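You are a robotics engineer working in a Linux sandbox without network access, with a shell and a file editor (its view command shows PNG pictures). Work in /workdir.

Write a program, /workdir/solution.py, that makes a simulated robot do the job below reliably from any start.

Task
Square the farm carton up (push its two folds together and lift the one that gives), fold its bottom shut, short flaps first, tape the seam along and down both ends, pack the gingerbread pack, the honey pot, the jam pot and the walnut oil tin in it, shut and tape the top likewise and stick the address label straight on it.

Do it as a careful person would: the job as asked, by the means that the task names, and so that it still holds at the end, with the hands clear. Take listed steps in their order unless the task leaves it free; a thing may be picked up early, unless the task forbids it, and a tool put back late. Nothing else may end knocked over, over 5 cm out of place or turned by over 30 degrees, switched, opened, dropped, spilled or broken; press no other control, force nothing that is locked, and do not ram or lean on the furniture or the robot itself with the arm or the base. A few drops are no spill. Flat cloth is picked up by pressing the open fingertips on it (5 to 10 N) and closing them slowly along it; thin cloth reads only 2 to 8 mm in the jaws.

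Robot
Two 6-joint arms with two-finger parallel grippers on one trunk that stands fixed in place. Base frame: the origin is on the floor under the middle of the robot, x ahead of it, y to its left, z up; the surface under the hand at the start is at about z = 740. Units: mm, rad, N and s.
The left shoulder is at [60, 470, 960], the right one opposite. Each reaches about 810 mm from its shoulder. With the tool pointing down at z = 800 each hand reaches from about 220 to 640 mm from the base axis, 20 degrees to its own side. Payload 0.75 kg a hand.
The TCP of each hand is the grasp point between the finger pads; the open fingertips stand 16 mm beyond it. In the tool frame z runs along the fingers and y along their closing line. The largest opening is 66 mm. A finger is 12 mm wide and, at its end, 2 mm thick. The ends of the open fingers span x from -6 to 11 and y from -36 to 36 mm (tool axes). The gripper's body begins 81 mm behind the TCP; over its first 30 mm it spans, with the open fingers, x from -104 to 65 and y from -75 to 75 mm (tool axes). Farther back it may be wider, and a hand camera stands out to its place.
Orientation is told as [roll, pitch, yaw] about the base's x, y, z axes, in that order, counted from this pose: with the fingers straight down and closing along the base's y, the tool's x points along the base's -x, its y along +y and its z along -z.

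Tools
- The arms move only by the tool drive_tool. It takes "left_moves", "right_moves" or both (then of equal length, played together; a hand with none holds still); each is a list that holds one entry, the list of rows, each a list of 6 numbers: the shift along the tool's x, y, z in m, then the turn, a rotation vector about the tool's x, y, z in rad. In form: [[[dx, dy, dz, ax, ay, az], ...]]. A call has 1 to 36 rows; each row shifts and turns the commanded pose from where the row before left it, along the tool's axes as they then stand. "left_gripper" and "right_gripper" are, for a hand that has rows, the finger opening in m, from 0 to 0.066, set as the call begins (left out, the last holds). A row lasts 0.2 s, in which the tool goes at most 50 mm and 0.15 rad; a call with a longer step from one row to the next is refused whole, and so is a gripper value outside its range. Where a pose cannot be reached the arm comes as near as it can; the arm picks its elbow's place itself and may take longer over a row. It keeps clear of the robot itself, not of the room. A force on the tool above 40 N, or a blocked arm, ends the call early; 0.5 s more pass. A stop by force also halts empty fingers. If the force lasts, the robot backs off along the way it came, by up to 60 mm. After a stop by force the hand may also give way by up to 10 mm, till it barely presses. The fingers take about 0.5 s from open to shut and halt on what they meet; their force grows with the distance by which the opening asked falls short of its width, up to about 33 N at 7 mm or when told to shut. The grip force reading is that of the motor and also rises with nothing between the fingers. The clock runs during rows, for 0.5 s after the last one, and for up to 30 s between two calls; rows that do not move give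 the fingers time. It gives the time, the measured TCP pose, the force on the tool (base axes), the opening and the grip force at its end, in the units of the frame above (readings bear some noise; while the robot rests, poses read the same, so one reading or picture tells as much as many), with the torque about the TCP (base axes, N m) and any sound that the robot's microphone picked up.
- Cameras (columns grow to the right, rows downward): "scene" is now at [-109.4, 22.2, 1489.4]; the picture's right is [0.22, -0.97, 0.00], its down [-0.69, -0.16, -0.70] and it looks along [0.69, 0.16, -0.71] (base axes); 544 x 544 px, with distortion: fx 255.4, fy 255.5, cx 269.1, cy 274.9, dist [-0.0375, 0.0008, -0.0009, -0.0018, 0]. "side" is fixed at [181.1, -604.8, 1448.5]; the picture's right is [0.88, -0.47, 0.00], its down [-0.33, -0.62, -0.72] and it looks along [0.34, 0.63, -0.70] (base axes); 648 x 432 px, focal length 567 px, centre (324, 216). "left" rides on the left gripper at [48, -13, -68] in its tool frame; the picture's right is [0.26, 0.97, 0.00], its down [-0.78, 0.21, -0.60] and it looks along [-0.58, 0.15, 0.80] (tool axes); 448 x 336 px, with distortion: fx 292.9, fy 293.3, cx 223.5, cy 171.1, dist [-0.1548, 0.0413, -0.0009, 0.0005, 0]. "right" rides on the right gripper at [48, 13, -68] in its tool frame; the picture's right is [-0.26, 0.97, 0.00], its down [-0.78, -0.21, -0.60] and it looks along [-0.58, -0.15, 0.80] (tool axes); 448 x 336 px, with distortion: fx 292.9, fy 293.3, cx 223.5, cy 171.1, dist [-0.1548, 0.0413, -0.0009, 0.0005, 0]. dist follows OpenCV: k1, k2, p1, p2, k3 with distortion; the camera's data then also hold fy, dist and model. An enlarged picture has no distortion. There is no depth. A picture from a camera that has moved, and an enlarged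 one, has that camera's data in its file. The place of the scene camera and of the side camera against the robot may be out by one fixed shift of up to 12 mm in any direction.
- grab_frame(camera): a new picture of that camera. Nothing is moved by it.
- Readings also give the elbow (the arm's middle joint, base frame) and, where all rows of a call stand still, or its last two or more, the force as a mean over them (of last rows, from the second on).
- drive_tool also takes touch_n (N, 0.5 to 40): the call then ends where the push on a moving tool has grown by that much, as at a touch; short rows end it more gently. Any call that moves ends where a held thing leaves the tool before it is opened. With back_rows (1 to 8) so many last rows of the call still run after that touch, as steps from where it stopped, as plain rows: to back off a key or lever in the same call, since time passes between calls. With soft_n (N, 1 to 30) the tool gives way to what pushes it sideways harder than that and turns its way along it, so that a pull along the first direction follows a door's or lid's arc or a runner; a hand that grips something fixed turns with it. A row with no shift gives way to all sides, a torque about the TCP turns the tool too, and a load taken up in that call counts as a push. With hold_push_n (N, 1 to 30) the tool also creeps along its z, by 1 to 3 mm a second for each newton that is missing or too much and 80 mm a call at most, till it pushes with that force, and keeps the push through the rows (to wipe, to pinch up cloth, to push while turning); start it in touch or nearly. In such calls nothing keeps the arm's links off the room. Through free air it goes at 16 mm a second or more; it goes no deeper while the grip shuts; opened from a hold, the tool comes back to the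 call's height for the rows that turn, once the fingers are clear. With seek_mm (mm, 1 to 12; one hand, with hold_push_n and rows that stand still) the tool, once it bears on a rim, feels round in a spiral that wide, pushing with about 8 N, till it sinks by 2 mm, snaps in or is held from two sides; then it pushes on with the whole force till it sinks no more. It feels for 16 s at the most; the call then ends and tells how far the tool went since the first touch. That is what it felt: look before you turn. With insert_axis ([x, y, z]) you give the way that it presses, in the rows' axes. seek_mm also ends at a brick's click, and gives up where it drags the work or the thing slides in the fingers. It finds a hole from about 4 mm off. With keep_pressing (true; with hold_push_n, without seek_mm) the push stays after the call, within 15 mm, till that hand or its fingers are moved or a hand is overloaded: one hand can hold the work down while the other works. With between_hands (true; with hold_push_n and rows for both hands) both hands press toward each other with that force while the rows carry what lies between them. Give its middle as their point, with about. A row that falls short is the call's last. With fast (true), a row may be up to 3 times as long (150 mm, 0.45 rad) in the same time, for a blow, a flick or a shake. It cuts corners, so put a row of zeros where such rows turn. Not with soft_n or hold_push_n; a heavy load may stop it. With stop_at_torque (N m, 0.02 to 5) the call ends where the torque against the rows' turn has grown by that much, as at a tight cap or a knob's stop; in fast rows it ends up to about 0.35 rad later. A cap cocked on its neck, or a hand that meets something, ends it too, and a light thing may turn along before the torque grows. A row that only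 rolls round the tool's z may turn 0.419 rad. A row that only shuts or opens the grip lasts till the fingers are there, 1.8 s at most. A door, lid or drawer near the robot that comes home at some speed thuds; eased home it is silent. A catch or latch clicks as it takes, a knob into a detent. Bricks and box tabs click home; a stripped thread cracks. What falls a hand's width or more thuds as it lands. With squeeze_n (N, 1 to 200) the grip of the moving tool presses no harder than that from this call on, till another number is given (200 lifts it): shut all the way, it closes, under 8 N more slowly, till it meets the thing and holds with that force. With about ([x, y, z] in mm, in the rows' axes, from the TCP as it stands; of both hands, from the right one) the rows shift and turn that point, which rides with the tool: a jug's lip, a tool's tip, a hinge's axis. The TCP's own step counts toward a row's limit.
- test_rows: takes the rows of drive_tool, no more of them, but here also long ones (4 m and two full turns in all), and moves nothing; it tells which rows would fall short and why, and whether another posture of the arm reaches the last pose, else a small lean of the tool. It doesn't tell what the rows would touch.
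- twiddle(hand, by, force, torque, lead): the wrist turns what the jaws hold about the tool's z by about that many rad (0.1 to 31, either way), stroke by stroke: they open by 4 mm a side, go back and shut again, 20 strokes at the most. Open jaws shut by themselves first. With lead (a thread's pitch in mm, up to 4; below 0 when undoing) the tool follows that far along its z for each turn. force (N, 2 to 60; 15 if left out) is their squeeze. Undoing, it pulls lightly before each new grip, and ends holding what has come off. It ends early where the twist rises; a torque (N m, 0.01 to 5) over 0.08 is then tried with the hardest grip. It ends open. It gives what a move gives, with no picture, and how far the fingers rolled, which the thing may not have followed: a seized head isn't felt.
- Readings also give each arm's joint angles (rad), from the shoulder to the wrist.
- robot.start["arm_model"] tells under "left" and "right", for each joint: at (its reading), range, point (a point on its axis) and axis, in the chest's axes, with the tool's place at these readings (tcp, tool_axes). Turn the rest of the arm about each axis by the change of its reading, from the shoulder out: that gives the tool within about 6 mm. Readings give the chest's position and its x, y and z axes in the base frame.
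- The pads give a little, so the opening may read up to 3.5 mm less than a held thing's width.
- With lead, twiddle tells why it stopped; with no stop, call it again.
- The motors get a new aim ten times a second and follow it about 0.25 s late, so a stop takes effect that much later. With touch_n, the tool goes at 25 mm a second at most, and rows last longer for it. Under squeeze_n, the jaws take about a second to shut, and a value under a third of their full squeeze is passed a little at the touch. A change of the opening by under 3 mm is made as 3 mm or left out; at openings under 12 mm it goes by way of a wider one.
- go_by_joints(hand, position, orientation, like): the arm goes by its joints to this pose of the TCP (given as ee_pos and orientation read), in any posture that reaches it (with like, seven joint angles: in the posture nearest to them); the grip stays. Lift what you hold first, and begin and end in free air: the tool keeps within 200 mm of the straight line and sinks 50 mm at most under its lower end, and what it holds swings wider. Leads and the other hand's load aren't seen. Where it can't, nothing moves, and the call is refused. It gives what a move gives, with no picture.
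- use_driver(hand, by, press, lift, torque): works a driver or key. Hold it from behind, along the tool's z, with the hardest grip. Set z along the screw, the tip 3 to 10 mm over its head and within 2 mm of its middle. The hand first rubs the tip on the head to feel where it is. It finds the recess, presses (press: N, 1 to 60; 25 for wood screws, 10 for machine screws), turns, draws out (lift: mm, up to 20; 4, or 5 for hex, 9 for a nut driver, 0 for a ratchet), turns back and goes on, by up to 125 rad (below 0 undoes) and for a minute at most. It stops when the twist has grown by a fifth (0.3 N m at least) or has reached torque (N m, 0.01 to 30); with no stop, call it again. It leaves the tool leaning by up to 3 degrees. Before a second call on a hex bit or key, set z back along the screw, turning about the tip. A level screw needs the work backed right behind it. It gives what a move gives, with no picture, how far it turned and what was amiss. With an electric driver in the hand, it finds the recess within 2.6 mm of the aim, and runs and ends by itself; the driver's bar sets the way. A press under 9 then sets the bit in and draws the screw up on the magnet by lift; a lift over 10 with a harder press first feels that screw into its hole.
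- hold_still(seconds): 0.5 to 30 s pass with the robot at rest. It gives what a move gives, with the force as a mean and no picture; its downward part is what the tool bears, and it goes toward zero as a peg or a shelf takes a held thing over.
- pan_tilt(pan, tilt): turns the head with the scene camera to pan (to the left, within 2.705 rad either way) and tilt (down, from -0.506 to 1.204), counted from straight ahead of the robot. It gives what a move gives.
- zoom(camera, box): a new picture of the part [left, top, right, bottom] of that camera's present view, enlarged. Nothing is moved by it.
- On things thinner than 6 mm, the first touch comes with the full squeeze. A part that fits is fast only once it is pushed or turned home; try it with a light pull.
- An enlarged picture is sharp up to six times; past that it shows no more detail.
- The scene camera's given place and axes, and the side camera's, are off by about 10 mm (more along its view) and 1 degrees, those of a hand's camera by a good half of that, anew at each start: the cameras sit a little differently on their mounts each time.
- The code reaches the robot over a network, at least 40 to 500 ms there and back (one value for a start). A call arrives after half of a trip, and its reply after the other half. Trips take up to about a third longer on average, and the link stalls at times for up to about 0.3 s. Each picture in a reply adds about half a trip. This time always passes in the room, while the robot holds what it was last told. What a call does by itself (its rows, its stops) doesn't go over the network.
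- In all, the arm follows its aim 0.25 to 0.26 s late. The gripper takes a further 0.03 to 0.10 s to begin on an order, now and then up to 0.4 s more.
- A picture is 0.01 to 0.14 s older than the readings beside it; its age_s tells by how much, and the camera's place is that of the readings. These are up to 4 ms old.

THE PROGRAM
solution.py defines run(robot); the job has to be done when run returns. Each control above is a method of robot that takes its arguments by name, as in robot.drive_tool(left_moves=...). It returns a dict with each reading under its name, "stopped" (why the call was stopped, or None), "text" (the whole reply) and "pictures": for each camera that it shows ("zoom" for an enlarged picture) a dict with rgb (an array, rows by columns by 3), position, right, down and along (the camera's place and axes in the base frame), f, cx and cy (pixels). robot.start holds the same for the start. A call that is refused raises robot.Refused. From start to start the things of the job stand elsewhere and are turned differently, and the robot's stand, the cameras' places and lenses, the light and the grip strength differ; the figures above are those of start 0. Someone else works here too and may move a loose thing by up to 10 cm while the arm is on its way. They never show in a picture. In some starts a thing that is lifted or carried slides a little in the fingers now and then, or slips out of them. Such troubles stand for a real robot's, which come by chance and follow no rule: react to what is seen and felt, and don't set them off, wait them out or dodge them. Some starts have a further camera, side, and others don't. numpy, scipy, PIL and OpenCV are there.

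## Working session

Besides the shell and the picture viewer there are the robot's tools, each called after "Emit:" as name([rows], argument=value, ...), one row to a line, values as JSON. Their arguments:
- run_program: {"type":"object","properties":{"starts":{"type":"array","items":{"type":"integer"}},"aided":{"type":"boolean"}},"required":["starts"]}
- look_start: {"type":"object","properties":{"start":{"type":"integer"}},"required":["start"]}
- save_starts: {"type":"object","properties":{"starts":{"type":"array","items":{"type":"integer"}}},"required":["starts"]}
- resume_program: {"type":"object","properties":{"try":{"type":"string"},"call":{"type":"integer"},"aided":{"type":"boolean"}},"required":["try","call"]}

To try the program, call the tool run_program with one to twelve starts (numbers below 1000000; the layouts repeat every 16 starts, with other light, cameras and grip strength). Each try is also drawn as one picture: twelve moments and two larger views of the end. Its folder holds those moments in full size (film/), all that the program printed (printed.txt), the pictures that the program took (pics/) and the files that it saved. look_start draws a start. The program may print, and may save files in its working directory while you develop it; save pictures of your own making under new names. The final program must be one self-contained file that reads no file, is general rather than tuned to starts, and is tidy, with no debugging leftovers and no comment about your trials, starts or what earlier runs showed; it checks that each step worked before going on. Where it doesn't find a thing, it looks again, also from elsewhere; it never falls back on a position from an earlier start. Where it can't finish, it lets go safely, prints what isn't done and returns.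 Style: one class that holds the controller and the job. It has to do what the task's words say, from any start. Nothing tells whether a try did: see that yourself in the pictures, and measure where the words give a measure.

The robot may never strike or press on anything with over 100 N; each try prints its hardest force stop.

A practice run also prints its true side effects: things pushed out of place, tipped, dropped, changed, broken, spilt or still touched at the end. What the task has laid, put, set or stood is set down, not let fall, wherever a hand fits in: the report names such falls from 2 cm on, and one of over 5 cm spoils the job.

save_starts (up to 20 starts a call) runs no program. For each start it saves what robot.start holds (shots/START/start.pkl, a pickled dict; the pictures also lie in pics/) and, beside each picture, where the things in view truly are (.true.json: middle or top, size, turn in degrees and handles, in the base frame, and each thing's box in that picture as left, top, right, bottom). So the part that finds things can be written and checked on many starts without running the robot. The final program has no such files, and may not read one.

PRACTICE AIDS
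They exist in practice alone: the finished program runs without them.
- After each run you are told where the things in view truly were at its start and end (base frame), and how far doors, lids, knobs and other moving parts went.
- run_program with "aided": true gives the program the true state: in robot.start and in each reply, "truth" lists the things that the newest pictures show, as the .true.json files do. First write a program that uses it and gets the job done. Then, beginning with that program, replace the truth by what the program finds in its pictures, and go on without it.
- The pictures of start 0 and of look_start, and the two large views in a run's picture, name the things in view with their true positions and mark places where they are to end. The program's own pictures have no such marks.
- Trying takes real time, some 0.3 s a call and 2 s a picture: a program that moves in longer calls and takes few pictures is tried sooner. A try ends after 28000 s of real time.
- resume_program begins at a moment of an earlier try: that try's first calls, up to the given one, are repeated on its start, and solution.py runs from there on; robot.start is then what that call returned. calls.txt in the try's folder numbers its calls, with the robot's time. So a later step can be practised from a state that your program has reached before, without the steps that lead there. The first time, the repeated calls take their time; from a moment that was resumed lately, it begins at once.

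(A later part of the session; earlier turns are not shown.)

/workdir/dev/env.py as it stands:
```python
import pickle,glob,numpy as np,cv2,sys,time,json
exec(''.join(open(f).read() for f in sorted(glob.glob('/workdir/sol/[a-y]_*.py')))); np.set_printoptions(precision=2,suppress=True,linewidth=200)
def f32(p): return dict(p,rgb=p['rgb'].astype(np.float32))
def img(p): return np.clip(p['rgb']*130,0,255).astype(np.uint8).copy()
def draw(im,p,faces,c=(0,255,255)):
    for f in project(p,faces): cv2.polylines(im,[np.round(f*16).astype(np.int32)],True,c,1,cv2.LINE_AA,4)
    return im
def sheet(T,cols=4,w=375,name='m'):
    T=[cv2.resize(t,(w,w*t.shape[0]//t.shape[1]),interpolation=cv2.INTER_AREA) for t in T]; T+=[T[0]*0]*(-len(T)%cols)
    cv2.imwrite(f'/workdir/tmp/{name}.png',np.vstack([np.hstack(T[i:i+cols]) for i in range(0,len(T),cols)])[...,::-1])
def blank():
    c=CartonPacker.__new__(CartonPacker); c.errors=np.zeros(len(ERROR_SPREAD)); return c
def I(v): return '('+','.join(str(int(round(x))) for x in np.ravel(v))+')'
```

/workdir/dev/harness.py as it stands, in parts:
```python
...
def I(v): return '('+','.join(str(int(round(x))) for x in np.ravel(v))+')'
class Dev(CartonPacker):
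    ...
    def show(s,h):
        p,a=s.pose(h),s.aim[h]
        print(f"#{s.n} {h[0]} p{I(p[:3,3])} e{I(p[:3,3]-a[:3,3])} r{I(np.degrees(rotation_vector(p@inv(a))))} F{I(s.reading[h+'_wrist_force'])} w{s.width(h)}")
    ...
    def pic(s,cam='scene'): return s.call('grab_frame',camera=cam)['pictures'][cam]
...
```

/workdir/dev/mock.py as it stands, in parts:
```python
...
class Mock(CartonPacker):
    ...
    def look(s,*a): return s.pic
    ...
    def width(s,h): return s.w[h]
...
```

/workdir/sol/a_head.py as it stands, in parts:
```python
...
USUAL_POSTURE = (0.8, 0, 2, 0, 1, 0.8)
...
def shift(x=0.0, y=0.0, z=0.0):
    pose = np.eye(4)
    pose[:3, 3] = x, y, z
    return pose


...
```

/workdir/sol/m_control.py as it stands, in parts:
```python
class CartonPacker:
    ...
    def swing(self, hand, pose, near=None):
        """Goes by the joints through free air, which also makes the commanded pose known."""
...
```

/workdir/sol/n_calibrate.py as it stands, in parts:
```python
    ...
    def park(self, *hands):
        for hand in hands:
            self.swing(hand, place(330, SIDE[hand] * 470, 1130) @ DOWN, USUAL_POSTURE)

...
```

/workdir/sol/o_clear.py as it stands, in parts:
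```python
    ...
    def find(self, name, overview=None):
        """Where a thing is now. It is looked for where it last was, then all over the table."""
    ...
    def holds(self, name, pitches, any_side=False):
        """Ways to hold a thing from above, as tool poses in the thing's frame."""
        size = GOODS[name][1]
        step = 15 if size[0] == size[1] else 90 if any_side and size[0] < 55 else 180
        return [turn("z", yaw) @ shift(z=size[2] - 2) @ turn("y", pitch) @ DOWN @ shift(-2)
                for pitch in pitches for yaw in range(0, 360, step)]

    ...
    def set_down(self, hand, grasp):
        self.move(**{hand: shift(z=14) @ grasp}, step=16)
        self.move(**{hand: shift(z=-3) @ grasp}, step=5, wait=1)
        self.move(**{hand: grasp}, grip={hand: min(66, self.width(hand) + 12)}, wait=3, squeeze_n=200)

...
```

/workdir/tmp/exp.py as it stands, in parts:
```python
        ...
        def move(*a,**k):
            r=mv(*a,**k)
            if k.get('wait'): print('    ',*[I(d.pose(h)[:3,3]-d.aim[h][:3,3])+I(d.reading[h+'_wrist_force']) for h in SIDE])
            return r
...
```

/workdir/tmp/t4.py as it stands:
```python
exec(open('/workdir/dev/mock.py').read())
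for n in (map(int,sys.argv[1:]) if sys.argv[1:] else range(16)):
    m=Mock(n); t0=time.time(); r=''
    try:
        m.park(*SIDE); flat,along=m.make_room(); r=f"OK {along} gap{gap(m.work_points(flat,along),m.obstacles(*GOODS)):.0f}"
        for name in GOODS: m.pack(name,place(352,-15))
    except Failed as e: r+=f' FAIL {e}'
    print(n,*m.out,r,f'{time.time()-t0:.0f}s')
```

Emit:
run_program(starts=[0,7,14], aided=true)

```text
start 0: the program ran to its end; ended at 86 s after 70 calls; force stops 0; side effects: none; picture: runs/086_start0/film.png
truly, at the start (base frame, mm): gingerbread pack middle [371.0, 338.0, 761.0], turned 119.0 degrees; farm carton inside top [365.0, -22.0, 823.0], turned -11.0 degrees; honey pot middle [317.0, -242.0, 769.0], turned 121.0 degrees; jam pot middle [633.0, -263.0, 769.0], turned -9.0 degrees; walnut oil tin middle [270.0, 254.0, 774.0], turned -99.0 degrees; address label middle [544.0, 269.0, 815.0], turned -104.0 degrees; label feeder middle [576.0, 261.0, 777.0], turned -104.0 degrees; farm carton left top flap middle [364.0, 123.0, 748.0], turned to 0.0 degrees (shut 90.0, open 0.0); farm carton front top flap middle [394.0, 121.0, 742.0], turned to 0.0 degrees (shut 90.0, open 0.0); farm carton left bottom flap middle [327.0, -58.0, 748.0], turned to 0.0 degrees (shut 90.0, open 0.0); farm carton front bottom flap middle [356.0, -68.0, 742.0], turned to 0.0 degrees (shut 90.0, open 0.0); farm carton back top flap middle [551.0, 89.0, 751.0], turned to 0.0 degrees (shut 90.0, open 0.0); farm carton left wall middle [346.0, 32.0, 748.0], turned to 2.0 degrees (shut 90.0, open 0.0); farm carton back wall middle [532.0, -5.0, 751.0], turned to 178.0 degrees (shut 90.0, open 0.0); farm carton back bottom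 flap middle [513.0, -100.0, 751.0], turned to 0.0 degrees (shut 90.0, open 0.0); farm carton right bottom flap middle [543.0, -102.0, 745.0], turned to -0.0 degrees (shut 90.0, open 0.0)
truly, at the end (base frame, mm): gingerbread pack middle [371.0, 338.0, 761.0], turned 119.0 degrees; farm carton inside top [365.0, -22.0, 823.0], turned -11.0 degrees; honey pot middle [318.0, -243.0, 769.0], turned 119.0 degrees; jam pot middle [633.0, -263.0, 769.0], turned -9.0 degrees; walnut oil tin middle [270.0, 254.0, 774.0], turned -99.0 degrees; address label middle [544.0, 269.0, 815.0], turned -104.0 degrees; farm carton left bottom flap middle [327.0, -58.0, 748.0], turned to 0.0 degrees (shut 90.0, open 0.0); farm carton front bottom flap middle [356.0, -68.0, 742.0], turned to 0.0 degrees (shut 90.0, open 0.0); red tape gun middle [453.0, -437.0, 769.0], turned 4.0 degrees; farm carton back bottom flap middle [513.0, -100.0, 751.0], turned to 0.0 degrees (shut 90.0, open 0.0); farm carton right bottom flap middle [543.0, -102.0, 745.0], turned to -0.0 degrees (shut 90.0, open 0.0); farm carton left wall middle [346.0, 32.0, 748.0], turned to 2.0 degrees (shut 90.0, open 0.0); farm carton back wall middle [532.0, -5.0, 751.0], turned to 178.0 degrees (shut 90.0, open 0.0); farm carton left top flap middle [364.0, 123.0, 748.0], turned to 0.0 degrees (shut 90.0, open 0.0); farm carton front top flap middle [394.0, 121.0, 742.0], turned to 0.0 degrees (shut 90.0, open 0.0); farm carton back top flap middle [551.0, 89.0, 751.0], turned to 0.0 degrees (shut 90.0, open 0.0)
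truly, parts that move: farm carton left top flap turns from 90 (shut) to 0 (open) degrees: 0 at the start, 0 to 0 on the way, 0 at the end; farm carton front top flap turns from 90 (shut) to 0 (open) degrees: 0 at the start, 0 to 0 on the way, 0 at the end; farm carton left bottom flap turns from 90 (shut) to 0 (open) degrees: 0 at the start, 0 to 0 on the way, 0 at the end; farm carton front bottom flap turns from 90 (shut) to 0 (open) degrees: 0 at the start, 0 to 0 on the way, 0 at the end; farm carton back top flap turns from 90 (shut) to 0 (open) degrees: 0 at the start, 0 to 0 on the way, 0 at the end; farm carton left wall turns from 90 (shut) to 0 (open) degrees: 2 at the start, 2 to 2 on the way, 2 at the end; farm carton back wall turns from 90 (shut) to 0 (open) degrees: 178 at the start, 178 to 178 on the way, 178 at the end; farm carton back bottom flap turns from 90 (shut) to 0 (open) degrees: 0 at the start, 0 to 0 on the way, 0 at the end
== cal call 59 t66
  #68 STOPPED stopped in row 5 (right hand): the held thing left the tool; the commanded pose is now the measured one
#68 l p(329,470,1132) e(0,0,0) r(0,0,0) F(-1,-1,-1) w66.0
#68 r p(315,-237,899) e(0,0,0) r(0,0,0) F(-4,-4,0) w0.0
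     bb=0 bt=0 bw=178 fb=0 ft=0 lb=0 lt=0 lw=2 rb=-0 None
== room call 70 t85

start 7: the program ran to its end; ended at 77 s after 70 calls; force stops 0; side effects: none; picture: runs/086_start7/film.png
truly, at the start (base frame, mm): farm carton middle [355.0, 1.0, 742.0], turned -98.0 degrees; gingerbread pack middle [386.0, 346.0, 761.0], turned -158.0 degrees; farm carton inside top [306.0, 8.0, 823.0], turned -98.0 degrees; honey pot middle [367.0, -349.0, 769.0], turned 76.0 degrees; jam pot middle [553.0, -354.0, 769.0], turned -130.0 degrees; walnut oil tin middle [630.0, 96.0, 774.0], turned 21.0 degrees; address label middle [470.0, 186.0, 815.0], turned -92.0 degrees; farm carton back wall middle [333.0, -158.0, 751.0], turned to 178.0 degrees (shut 90.0, open 0.0); farm carton back bottom flap middle [238.0, -144.0, 751.0], turned to 0.0 degrees (shut 90.0, open 0.0); farm carton back top flap middle [429.0, -171.0, 751.0], turned to 0.0 degrees (shut 90.0, open 0.0); farm carton left wall middle [359.0, 31.0, 748.0], turned to 2.0 degrees (shut 90.0, open 0.0); farm carton front bottom flap middle [260.0, 14.0, 742.0], turned to 0.0 degrees (shut 90.0, open 0.0); farm carton front top flap middle [450.0, -12.0, 742.0], turned to 0.0 degrees (shut 90.0, open 0.0); farm carton left bottom flap middle [268.0, 43.0, 748.0], turned to 0.0 degrees (shut 90.0, open 0.0); farm carton left top flap middle [451.0, 18.0, 748.0], turned to 0.0 degrees (shut 90.0, open 0.0); label feeder middle [503.0, 184.0, 777.0], turned -92.0 degrees
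truly, at the end (base frame, mm): farm carton middle [355.0, 1.0, 742.0], turned -98.0 degrees; gingerbread pack middle [386.0, 346.0, 761.0], turned -158.0 degrees; farm carton inside top [306.0, 8.0, 823.0], turned -98.0 degrees; honey pot middle [370.0, -354.0, 769.0], turned 76.0 degrees; jam pot middle [553.0, -354.0, 769.0], turned -130.0 degrees; walnut oil tin middle [630.0, 96.0, 774.0], turned 21.0 degrees; address label middle [470.0, 186.0, 815.0], turned -92.0 degrees; farm carton right top flap middle [421.0, -200.0, 745.0], turned to -0.0 degrees (shut 90.0, open 0.0); farm carton right wall middle [329.0, -188.0, 745.0], turned to 2.0 degrees (shut 90.0, open 0.0); farm carton back top flap middle [429.0, -171.0, 751.0], turned to 0.0 degrees (shut 90.0, open 0.0); farm carton back wall middle [333.0, -158.0, 751.0], turned to 178.0 degrees (shut 90.0, open 0.0); red tape gun middle [425.0, -558.0, 769.0], turned 6.0 degrees; farm carton back bottom flap middle [238.0, -144.0, 751.0], turned to 0.0 degrees (shut 90.0, open 0.0); farm carton front top flap middle [450.0, -12.0, 742.0], turned to 0.0 degrees (shut 90.0, open 0.0); farm carton left top flap middle [451.0, 18.0, 748.0], turned to 0.0 degrees (shut 90.0, open 0.0); farm carton left wall middle [359.0, 31.0, 748.0], turned to 2.0 degrees (shut 90.0, open 0.0)
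truly, parts that move: farm carton back wall turns from 90 (shut) to 0 (open) degrees: 178 at the start, 178 to 178 on the way, 178 at the end; farm carton back bottom flap turns from 90 (shut) to 0 (open) degrees: 0 at the start, 0 to 0 on the way, 0 at the end; farm carton back top flap turns from 90 (shut) to 0 (open) degrees: 0 at the start, 0 to 0 on the way, 0 at the end; farm carton left wall turns from 90 (shut) to 0 (open) degrees: 2 at the start, 2 to 2 on the way, 2 at the end; farm carton front bottom flap turns from 90 (shut) to 0 (open) degrees: 0 at the start, 0 to 0 on the way, 0 at the end; farm carton front top flap turns from 90 (shut) to 0 (open) degrees: 0 at the start, 0 to 0 on the way, 0 at the end; farm carton left bottom flap turns from 90 (shut) to 0 (open) degrees: 0 at the start, 0 to 0 on the way, 0 at the end; farm carton left top flap turns from 90 (shut) to 0 (open) degrees: 0 at the start, 0 to 0 on the way, 0 at the end
== cal call 59 t61
  #68 STOPPED stopped in row 5 (right hand): the held thing left the tool; the commanded pose is now the measured one
#68 l p(329,470,1132) e(0,0,0) r(0,0,0) F(0,0,0) w66.1
#68 r p(368,-347,894) e(0,0,0) r(0,0,0) F(4,1,2) w0.0
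     bb=0 bt=0 bw=178 fb=0 ft=0 lb=0 lt=0 lw=2 ('(355,1,742)', -98.0, 0)
== room call 70 t77

start 14: the program ran to its end; ended at 157 s after 123 calls; force stops 0; side effects: none; picture: runs/086_start14/film.png
truly, at the start (base frame, mm): farm carton middle [473.0, -89.0, 742.0], turned -88.0 degrees; gingerbread pack middle [352.0, 246.0, 761.0], turned -10.0 degrees; farm carton inside top [424.0, -91.0, 823.0], turned -88.0 degrees; honey pot middle [360.0, -451.0, 769.0], turned -60.0 degrees; jam pot middle [452.0, -417.0, 769.0], turned -36.0 degrees; walnut oil tin middle [383.0, 86.0, 774.0], turned -2.0 degrees; address label middle [634.0, 120.0, 815.0], turned -64.0 degrees; farm carton left bottom flap middle [380.0, -63.0, 748.0], turned to 0.0 degrees (shut 90.0, open 0.0); farm carton front bottom flap middle [377.0, -93.0, 742.0], turned to 0.0 degrees (shut 90.0, open 0.0); farm carton left wall middle [472.0, -59.0, 748.0], turned to 2.0 degrees (shut 90.0, open 0.0); farm carton back bottom flap middle [384.0, -253.0, 751.0], turned to 0.0 degrees (shut 90.0, open 0.0); farm carton back wall middle [480.0, -249.0, 751.0], turned to 178.0 degrees (shut 90.0, open 0.0); farm carton left top flap middle [565.0, -55.0, 748.0], turned to 0.0 degrees (shut 90.0, open 0.0); farm carton front top flap middle [570.0, -85.0, 742.0], turned to 0.0 degrees (shut 90.0, open 0.0); farm carton back top flap middle [576.0, -245.0, 751.0], turned to 0.0 degrees (shut 90.0, open 0.0); label feeder middle [663.0, 134.0, 777.0], turned -64.0 degrees
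truly, at the end (base frame, mm): farm carton middle [404.0, 3.0, 742.0], turned -92.0 degrees; gingerbread pack middle [476.0, 235.0, 761.0], turned -90.0 degrees; farm carton inside top [355.0, 4.0, 823.0], turned -92.0 degrees; honey pot middle [360.0, -451.0, 769.0], turned -60.0 degrees; jam pot middle [452.0, -417.0, 769.0], turned -36.0 degrees; walnut oil tin middle [350.0, 334.0, 774.0], turned 2.0 degrees; address label middle [634.0, 120.0, 815.0], turned -64.0 degrees; red tape gun middle [526.0, -601.0, 769.0], turned -4.0 degrees
truly, parts that move: farm carton left bottom flap turns from 90 (shut) to 0 (open) degrees: 0 at the start, 0 to 0.3 on the way, 0.3 at the end; farm carton front bottom flap turns from 90 (shut) to 0 (open) degrees: 0 at the start, 0 to 0 on the way, 0 at the end; farm carton left wall turns from 90 (shut) to 0 (open) degrees: 2 at the start, 2 to 2 on the way, 2 at the end; farm carton back bottom flap turns from 90 (shut) to 0 (open) degrees: 0 at the start, 0 to 0 on the way, 0 at the end; farm carton back wall turns from 90 (shut) to 0 (open) degrees: 178 at the start, 178 to 178 on the way, 178 at the end; farm carton left top flap turns from 90 (shut) to 0 (open) degrees: 0 at the start, 0 to 0 on the way, 0 at the end; farm carton front top flap turns from 90 (shut) to 0 (open) degrees: 0 at the start, 0 to 0.1 on the way, 0.1 at the end; farm carton back top flap turns from 90 (shut) to 0 (open) degrees: 0 at the start, 0 to 0 on the way, 0 at the end
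== cal call 59 t58
walnut oil tin (385,84,177) (351,332,-179)
gingerbread pack (353,244,171) (453,282,91)
     (-3,-3,10)(-12,16,14) (3,2,14)(-9,-5,20)
     (5,-5,11)(7,-10,1) (9,0,12)(11,1,5)
drag (480,-173,3) (400,-80,0) -> (405,-80,-1)
gingerbread pack (453,282,91) (478,233,90)
== room call 123 t156
```

```bash
cd /workdir; tail -9 runs/086_start0/calls.txt | cut -c1-260; ls runs/086_start0 runs/086_start0/film; ls runs/086_start0/pics | tail -12
```

```text
62 73.9 s zoom
63 77.3 s go_by_joints
64 78.8 s drive_tool
65 79.0 s zoom
66 80.9 s drive_tool
67 83.2 s drive_tool
68 85.4 s drive_tool
69 85.6 s grab_frame
70 86.0 s grab_frame
runs/086_start0:
calls.txt
film
film.png
log.pkl
marks.pkl
pics
printed.txt
solution.py

runs/086_start0/film:
00_0s.png
01_5s.png
02_16s.png
03_22s.png
04_29s.png
05_43s.png
06_49s.png
07_65s.png
08_70s.png
09_77s.png
10_86s.png
11_86s.png
070_zoom.json
070_zoom.png
071_zoom.json
071_zoom.png
072_zoom.json
072_zoom.png
076_zoom.json
076_zoom.png
081_scene.json
081_scene.png
082_side.json
082_side.png
```

```bash
cd /workdir && dev/b 0 <<'E'
def run(robot):
    d=Dev(robot,'086_start0','cal'); d.lenient=1
    if d.robot.__class__.__name__=='Fake': return
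    for dz in (0,0,-6,-14,0):
        pose=d.find('honey pot'); grasp=shift(z=dz)@pose@d.holds('honey pot',[0])[0]
        d.swing('right',shift(z=150)@grasp,USUAL_POSTURE); d.move(right=shift(z=55)@grasp,grip={'right':66}); d.move(right=grasp,step=12)
        d.move(right=grasp,grip={'right':0},wait=6,squeeze_n=200); d.show('right'); d.look(grasp[:3,3],70)
        for z in (15,40,80):
            ok=d.move(right=shift(z=z)@grasp,step=20); d.pic(); t=d.seen.get('honey pot'); print(dz,z,ok,d.width('right'),d.reading['right_finger_force'],t and I(np.array(t['centre'])-d.pose('right')[:3,3]))
            if not ok: break
        if ok: d.set_down('right',grasp)
        d.move(right=shift(z=150)@grasp,grip={'right':66}); d.park('right')
E
```

```text
dry ok
resume 086_start0 59
```

Emit:
resume_program(try="086_start0", call=59, aided=true)

```text
start 0: the program ran to its end; ended at 166 s after 80 calls; force stops 0; side effects: none; picture: runs/087_start0/film.png
truly, at the start (base frame, mm): gingerbread pack middle [371.0, 338.0, 761.0], turned 119.0 degrees; farm carton inside top [365.0, -22.0, 823.0], turned -11.0 degrees; honey pot middle [317.0, -242.0, 769.0], turned 121.0 degrees; jam pot middle [633.0, -263.0, 769.0], turned -9.0 degrees; walnut oil tin middle [270.0, 254.0, 774.0], turned -99.0 degrees; address label middle [544.0, 269.0, 815.0], turned -104.0 degrees; label feeder middle [576.0, 261.0, 777.0], turned -104.0 degrees; farm carton left top flap middle [364.0, 123.0, 748.0], turned to 0.0 degrees (shut 90.0, open 0.0); farm carton front top flap middle [394.0, 121.0, 742.0], turned to 0.0 degrees (shut 90.0, open 0.0); farm carton left bottom flap middle [327.0, -58.0, 748.0], turned to 0.0 degrees (shut 90.0, open 0.0);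 farm carton front bottom flap middle [356.0, -68.0, 742.0], turned to 0.0 degrees (shut 90.0, open 0.0); farm carton back top flap middle [551.0, 89.0, 751.0], turned to 0.0 degrees (shut 90.0, open 0.0); farm carton left wall middle [346.0, 32.0, 748.0], turned to 2.0 degrees (shut 90.0, open 0.0); farm carton back wall middle [532.0, -5.0, 751.0], turned to 178.0 degrees (shut 90.0, open 0.0); farm carton back bottom flap middle [513.0, -100.0, 751.0], turned to 0.0 degrees (shut 90.0, open 0.0); farm carton right bottom flap middle [543.0, -102.0, 745.0], turned to -0.0 degrees (shut 90.0, open 0.0)
truly, at the end (base frame, mm): gingerbread pack middle [371.0, 338.0, 761.0], turned 119.0 degrees; farm carton inside top [365.0, -22.0, 823.0], turned -11.0 degrees; honey pot middle [315.0, -241.0, 769.0], turned 129.0 degrees; jam pot middle [633.0, -263.0, 769.0], turned -9.0 degrees; walnut oil tin middle [270.0, 254.0, 774.0], turned -99.0 degrees; address label middle [544.0, 269.0, 815.0], turned -104.0 degrees; red tape gun middle [453.0, -437.0, 769.0], turned 4.0 degrees
truly, parts that move: farm carton left top flap turns from 90 (shut) to 0 (open) degrees: 0 at the start, 0 to 0 on the way, 0 at the end; farm carton front top flap turns from 90 (shut) to 0 (open) degrees: 0 at the start, 0 to 0 on the way, 0 at the end; farm carton left bottom flap turns from 90 (shut) to 0 (open) degrees: 0 at the start, 0 to 0 on the way, 0 at the end; farm carton front bottom flap turns from 90 (shut) to 0 (open) degrees: 0 at the start, 0 to 0 on the way, 0 at the end; farm carton back top flap turns from 90 (shut) to 0 (open) degrees: 0 at the start, 0 to 0 on the way, 0 at the end; farm carton left wall turns from 90 (shut) to 0 (open) degrees: 2 at the start,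 2 to 2 on the way, 2 at the end; farm carton back wall turns from 90 (shut) to 0 (open) degrees: 178 at the start, 178 to 178 on the way, 178 at the end; farm carton back bottom flap turns from 90 (shut) to 0 (open) degrees: 0 at the start, 0 to 0 on the way, 0 at the end
#64 r p(319,-237,795) e(-1,0,-1) r(0,0,0) F(0,0,8) w50.5
0 15 True 50.5 33.0 (-2,-5,-26)
  #68 STOPPED stopped in row 2 (right hand): the held thing left the tool; the commanded pose is now the measured one
0 40 False 0.0 18.7 (-6,-6,-69)
#76 r p(316,-238,796) e(0,-1,0) r(0,0,0) F(-3,-2,8) w50.8
0 15 True 50.8 32.9 (-2,-5,-26)
0 40 True 50.8 33.1 (-3,-5,-27)
0 80 True 50.8 32.7 (-3,-6,-27)
#93 r p(317,-238,789) e(0,-1,-1) r(0,0,0) F(0,-1,7) w50.8
-6 15 True 50.8 33.0 (-2,-4,-19)
-6 40 True 50.8 33.3 (-3,-5,-20)
-6 80 True 50.8 33.3 (-3,-6,-21)
#110 r p(316,-237,782) e(-1,0,0) r(0,0,0) F(-2,1,7) w50.8
-14 15 True 50.8 32.7 (-2,-6,-12)
-14 40 True 50.8 32.9 (-2,-5,-13)
-14 80 True 50.8 33.5 (-2,-5,-12)
#127 r p(317,-237,795) e(0,-2,-1) r(0,0,0) F(1,2,8) w50.8
0 15 True 50.8 33.6 (-2,-5,-25)
0 40 True 50.8 32.7 (-3,-6,-26)
0 80 True 50.8 33.0 (-3,-5,-25)
```

```bash
cd /workdir; for r in 040 046 053 064 075 082 083 084; do echo "--- $r"; awk '/^def run\(robot\)/{f=1} f' runs/${r}_*/solution.py | cut -c1-330; done
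```

```text
--- 040
def run(robot):
    d=Dev(robot,'038_start12','standing'); d.verbose=1
    rim=d.true_rim(); print(I(rim[:3,3]),yaw_of(rim))
    t=d.seen['farm carton']; front=place(*t['centre'][:2],928,t['yaw']+90)@shift(WIDE+2)
    d.verbose=2; d.crease_short_flap(front@shift(y=-6),'right'); d.look(); d.mark('crease1'); d.verbose=1
    d.crease_short_flap(d.true_rim(),'left'); d.look(); d.mark('crease2')
    d.tuck_short_bottom_flaps(d.true_rim()); d.look(); d.mark('tucked')
    d.turn_by_flap(d.true_box(-90),place(345,-55)); d.look(); d.mark('turned')
    d.shut_long_flaps(d.true_box(0)@shift(z=191)); d.look(); d.mark('shut')
--- 046
def run(robot):
    d=Dev(robot,'043_start12','crease2'); d.verbose=1
    rim=d.true_rim(); print(I(rim[:3,3]),yaw_of(rim))
    if d.dry: rim=place(347,-2,928,0)
    mv=d.move; k0=d.n
    def move(*a,**k):
        r=mv(*a,**k)
        if d.n>k0+8: d.look()
        return r
    d.move=move
    d.lock_short_flaps(rim,0); del d.move; d.zoomat(rim[:3,3],3); d.mark('locked')
    d.swing('left',place(300,260,1100)@DOWN)
    d.turn_by_flap(d.true_box(-90),place(345,-55)); d.look(); d.zoomat(rim[:3,3],3); d.mark('turned')
--- 053
def run(robot):
    d=Dev(robot,'046_start12','locked'); d.verbose=1
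    d.swing('left',place(300,260,1100)@DOWN)
    d.turn_by_flap(d.true_box(-90),place(312,-28,yaw=4)); d.look(); d.mark('turned')
    top=d.true_top(); d.shut_long_flaps(top); d.look(); d.show('left'); d.mark('shut')
    if not d.dry and d.seen['farm carton front bottom flap']['now']<80: return
    top=d.true_top(); print(I(top[:3,3]),yaw_of(top))
    g=d.true_gun(); d.gun=g; d.take_gun(g)
    d.move(right=[d.gun_pose(top,170,40,45,-260),d.gun_pose(top,155,25,70,-120),d.gun_pose(top,145,20,80)],step=25,wait=1)
    d.regard_roller(d.true_roller(top)); d.mark('gun')
    def after(k):
        if 'right' in k: d.true_roller(top); print('      box',d.seen.get('farm carton',{}).get('centre'))
        else: d.look()
    d.trace(d.lay_tape,top,after=after); d.look(); d.mark('taped')
    d.put_gun_back(g); d.move(left=[shift(z=40)@d.aim['left'],shift(y=200,z=100)@d.aim['left']]); d.look(); print(d.seen.get('red tape gun'))
    d.zoomat(apply(top,(-30,0,0)),5);d.zoomat(apply(top,(0,0,0)),4,'side'); d.mark('bottom')
--- 064
def run(robot):
    d=Dev(robot,'062_start12','gun'); d.verbose=1
    top=place(320,-34,932,1)
    def after(k):
        if 'right' in k: d.true_roller(top); print('      box',d.seen.get('farm carton',{}).get('centre'))
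    d.trace(d.lay_tape,top,after=after); d.look(); d.mark('taped')
    d.put_gun_back(d.gun); d.move(left=[shift(z=40)@d.aim['left'],shift(y=200,z=100)@d.aim['left']]); d.look(); print(d.seen.get('red tape gun'))
    d.zoomat(apply(top,(-30,0,0)),5);d.zoomat(apply(top,(0,0,0)),4,'side'); d.mark('bottom')
--- 075
def run(robot):
    d=Dev(robot,'064_start12','bottom'); A=lambda k:d.pic('side')
    d.trace(d.tip_over,d.true_box(),place(400,-30),after=A)
    d.mark('lying')
    d.turn_upright(d.true_lying(),place(315,-30)); d.flaps(); d.pic('side'); d.mark('over')
    d.trace(d.splay_long_flaps,d.true_box(),after=lambda k:(d.flaps(),d.pic('side'))); d.mark('splayed')
--- 082
def run(robot):
    d=Dev(robot,'075_start12','lying'); d.verbose=1
    tb=lambda:d.true_box(at=(352,-15))
    d.turn_upright(d.true_lying(),place(352,-15))
    d.splay_long_flaps(tb()); d.flaps()
    for h,s in SIDE.items(): d.swing(h,place(300,s*300,1050)@DOWN)
    for name in GOODS:
        box=tb(); g=d.true_thing(name); h=GOODS[name][0]
        g=place(*g[:2,3],TABLE,{'honey pot':-60,'jam pot':-90}[name] if 'pot' in name else wrap(yaw_of(g)-(90 if 'gin' in name else 0),180)+(90 if 'gin' in name else 0))
        d.pack(name,g,box)
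    d.goods(tb()); d.mark('packed')
    d.shut_top(tb()@shift(z=113)); d.flaps(); d.mark('topshut')
    top=tb()@shift(z=113); print(I(top[:3,3]),yaw_of(top))
    g=d.true_gun(); d.gun=g; d.take_gun(g)
    d.move(right=[d.gun_pose(top,150,90,45,-260),d.gun_pose(top,145,50,70,-120),d.gun_pose(top,138,20,80)],step=25,wait=1)
    d.regard_roller(d.true_roller(top)); d.mark('gun2')
    def after(k):
        if 'right' in k: d.true_roller(top); print('      box',d.seen.get('farm carton',{}).get('centre'))
    d.trace(d.lay_tape,top,after=after); d.flaps(); d.mark('taped2')
    d.put_gun_back(g); d.move(left=[shift(z=40)@d.aim['left'],shift(y=200,z=100)@d.aim['left']]); d.flaps(); print(d.seen.get('red tape gun'))
    d.zoomat(apply(top,(-30,0,0)),5);d.zoomat(apply(top,(0,0,0)),3,'side'); d.zoomat((500,200,815),6);d.zoomat((500,200,815),4,'side'); d.mark('top')
--- 083
def run(robot):
    d=Dev(robot,'082_start12','top'); d.verbose=2
    L=place(448,200,815,0)
    def g(x,z=0,tilt=30): return L@shift(x,0,z)@turn('y',tilt-90)@turn('z',90)@TIP
    def see(tag):
        p=apply(d.pose('left'),(0,0,40)); d.zoomat(p,5); d.zoomat(p,3.5,'side'); print(tag,d.seen.get('address label'))
    d.swing('right',place(300,-400,1080)@DOWN)
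    d.swing('left',g(-40,90),USUAL_POSTURE); print(d.joints['left'])
    d.move(left=g(-25,0),grip={'left':24}); d.move(left=g(14),step=8,wait=1); see('open'); d.mark('atlabel')
    d.grip(left=0); see('shut')
    d.move(left=[g(10,6),g(-20,25)],step=6); see('pull')
    d.move(left=[g(-60,80)],step=12); see('free'); d.mark('label')
--- 084
def run(robot):
    d=Dev(robot,'083_start12','label'); d.verbose=2
    top=place(352,-40,854.5,2)
    def g(x,z=0,tilt=30): return top@shift(x,36,z)@turn('y',tilt-90)@turn('z',90)@TIP
    def r(x,y,z,op=0): return top@shift(x,y,z)@turn('x',25)@turn('z',-90)@TIP
    def see(tag):
        p=apply(top,(0,30,10)); d.zoomat(p,3.5,'side'); t=d.seen.get('address label'); print(tag,t and (t['centre'],t['yaw'],t['tilt'],t['foot_top_z']))
    d.move(left=[shift(z=70)@d.aim['left'],g(-20,110)]); see('over')
    d.move(left=g(-20,56),step=8); see('touch')
    d.move(left=[g(-29,40),g(-34,24),g(-36,8,28)],step=5,wait=1); see('down'); d.mark('laid')
    d.swing('right',r(25,30,90),USUAL_POSTURE)
    d.move(right=r(25,36,15),grip={'right':0}); d.move(right=r(25,36,-10),step=5,wait=1); see('pressed')
    d.grip(left=16); see('opened')
    d.move(left=[g(-70,12,28)],step=6); see('out'); d.mark('out')
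    d.move(left=[g(-100,80,28),shift(y=200)@g(-60,160,50)])
    d.move(right=[r(25,36,20),r(25,-60,100)]); see('free'); d.zoomat(apply(top,(0,30,0)),6)
    d.move(right=[r(-38,36,25)]); d.move(right=[r(-38,36,-10)],step=5,wait=1); d.move(right=[r(-38,36,20),r(-20,-100,100)]); see('dab'); d.zoomat(apply(top,(0,30,0)),6)
```

```bash
cd /workdir && for r in 038 043 062; do echo "--- $r"; awk '/^def run\(robot\)/{f=1} f' runs/${r}_*/solution.py | cut -c1-330; grep -v '^#' runs/${r}_*/printed.txt | head -14 | cut -c1-200; done; cat runs/040*/printed.txt | head -3
```

```text
--- 038
def run(robot):
    d=Dev(robot)
    d.call('pan_tilt',pan=-0.1,tilt=0.9)
    for h,s in SIDE.items(): d.swing(h,place(330,s*330,1050)@DOWN); d.show(h)
    d.pic()
    for name,to in (('jam pot',(560,-380)),):
        p=d.true_thing(name)[:2,3]
        d.move(right=place(*p,900,90)@DOWN,grip={'right':66},show=True); d.move(right=place(*p,785,90)@DOWN,step=15,show=True); d.grip(right=0)
        d.move(right=[place(*p,800,90)@DOWN,place(*to,800,90)@DOWN,place(*to,784,90)@DOWN],step=15,show=True); d.grip(right=66); d.move(right=place(*to,900,90)@DOWN,show=True)
    d.mark('flat'); flat,a=d.true_flat(); d.verbose=2
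    d.pry_open(flat,7); d.look(); d.mark('pried'); d.verbose=1
    flat,a=d.true_flat(); d.overfold(flat); d.look(); d.mark('square')
    flat,a=d.true_flat(); d.stand_up(flat,max(a,70),place(315,-20)); d.look(); d.mark('standing')
    box=d.true_box(-90); d.tuck_short_bottom_flaps(box); d.look(); d.mark('tucked')
== flat call 10 t20
  #14 STOPPED stopped in row 5 (right hand): the force on the tool passed its limit at 47 N (the readings are from after the
     bb=0 bt=0 bw=165 fb=0 ft=0 lb=0 lt=0 lw=15 rb=-0 ('(408,-26,742)', -91.0, 0)
== pried call 19 t37
     bb=0 bt=0 bw=105 ft=1 lb=0 lt=0 lw=75 rb=-0 ('(409,-38,742)', -94.0, 0)
== square call 27 t65
     bb=0 bt=0 bw=97 fb=1 lb=-1 lt=0 lw=83 rb=1 rw=83 ('(229,-12,876)', -87.0, 90)
== standing call 37 t85
     bb=-0 bw=132 fb=-0 ft=-0 lb=3 lt=0 lw=48 rb=3 rw=48 ('(254,-14,876)', -49.0, 90)
== tucked call 43 t100
--- 043
def run(robot):
    d=Dev(robot,'040_start12','standing'); d.verbose=1
    for h,s in SIDE.items(): d.swing(h,place(300,s*200,1080)@DOWN)
    rim=d.true_rim(); pass
    d.crease_short_flap(rim@shift(2),'right'); d.look(); d.mark('crease1')
    d.crease_short_flap(d.true_rim(),'left'); d.look(); d.mark('crease2')
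    d.tuck_short_bottom_flaps(d.true_rim()); d.look(); d.mark('tucked'); d.verbose=1
    d.turn_by_flap(d.true_box(-90),place(345,-55)); d.look(); d.mark('turned')
    d.shut_long_flaps(d.true_box(0)@shift(z=191)); d.look(); d.mark('shut')
     bb=-1 bw=94 fb=-1 ft=2 lb=-1 lw=86 rb=45 rt=-0 rw=86 ('(245,-10,876)', -85.0, 90)
== crease1 call 48 t109
     bb=-1 bw=94 fb=-2 ft=1 lb=56 lt=0 lw=86 rb=44 rw=86 ('(267,-1,876)', -90.0, 90)
== crease2 call 57 t129
     bb=-1 bw=92 fb=-1 lb=80 lt=0 lw=88 rb=80 rt=-0 rw=88 ('(267,-2,876)', -90.0, 90)
== tucked call 62 t145
     bb=-1 bw=92 fb=1 ft=-0 lb=80 lt=0 lw=88 rb=80 rw=88 ('(345,-138,876)', -4.0, 90)
== turned call 70 t162
  #74 STOPPED stopped in row 9 (left hand): the force on the tool passed its limit at 47 N (the readings are from after the 
     bb=16 bt=2 bw=90 fb=17 ft=-0 lb=81 lw=90 rb=81 rw=90 ('(351,-139,876)', -6.0, 90)
--- 062
def run(robot):
    d=Dev(robot,'053_start12','turned'); d.verbose=1
    top=d.true_top(); d.shut_long_flaps(top); d.look(); d.show('left'); d.mark('shut')
    if not d.dry and d.seen['farm carton front bottom flap']['now']<80: return
    top=d.true_top(); print(I(top[:3,3]),yaw_of(top))
    g=d.true_gun(); d.gun=g; d.take_gun(g)
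    d.move(right=[d.gun_pose(top,170,40,45,-260),d.gun_pose(top,155,25,70,-120),d.gun_pose(top,145,20,80)],step=25,wait=1)
    d.regard_roller(d.true_roller(top)); d.mark('gun')
    def after(k):
        if 'right' in k: d.true_roller(top); print('      box',d.seen.get('farm carton',{}).get('centre'))
        else: d.look()
    d.trace(d.lay_tape,top,after=after); d.look(); d.mark('taped')
    d.put_gun_back(g); d.move(left=[shift(z=40)@d.aim['left'],shift(y=200,z=100)@d.aim['left']]); d.look(); print(d.seen.get('red tape gun'))
    d.zoomat(apply(top,(-30,0,0)),5);d.zoomat(apply(top,(0,0,0)),4,'side'); d.mark('bottom')
     bb=90 bt=-1 bw=92 fb=90 ft=2 lb=90 lt=0 lw=88 rb=90 ('(319,-116,876)', 1.0, 90)
== shut call 105 t221
(320,-34,932) 1.0
    roller (133,-9,17) -est (-7,-20,-7) al 83 side 5.0
== gun call 115 t239
    roller (143,12,-51) -est (-2,0,-1) al 91 side -5.0
      box [319.0, -117.0, 876.0]
  #118 ['heard: rip']
    roller (127,7,-53) -est (10,0,-2) al 84 side -5.0
      box [319.0, -117.0, 876.0]
  #120 ['heard: rip, rip']
    roller (99,8,14) -est (1,-3,-2) al 79 side -5.0
      box [319.0, -117.0, 876.0]
  #122 ['heard: rip, rip']
(311,-18,928) 3.0000000000000044
#39 l p(224,46,1069) e(-2,2,6) r(-1,-2,0) F(-4,13,-7) w49.8
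#39 r p(274,-178,1068) e(3,-1,3) r(0,0,0) F(6,5,3) w0.0
```

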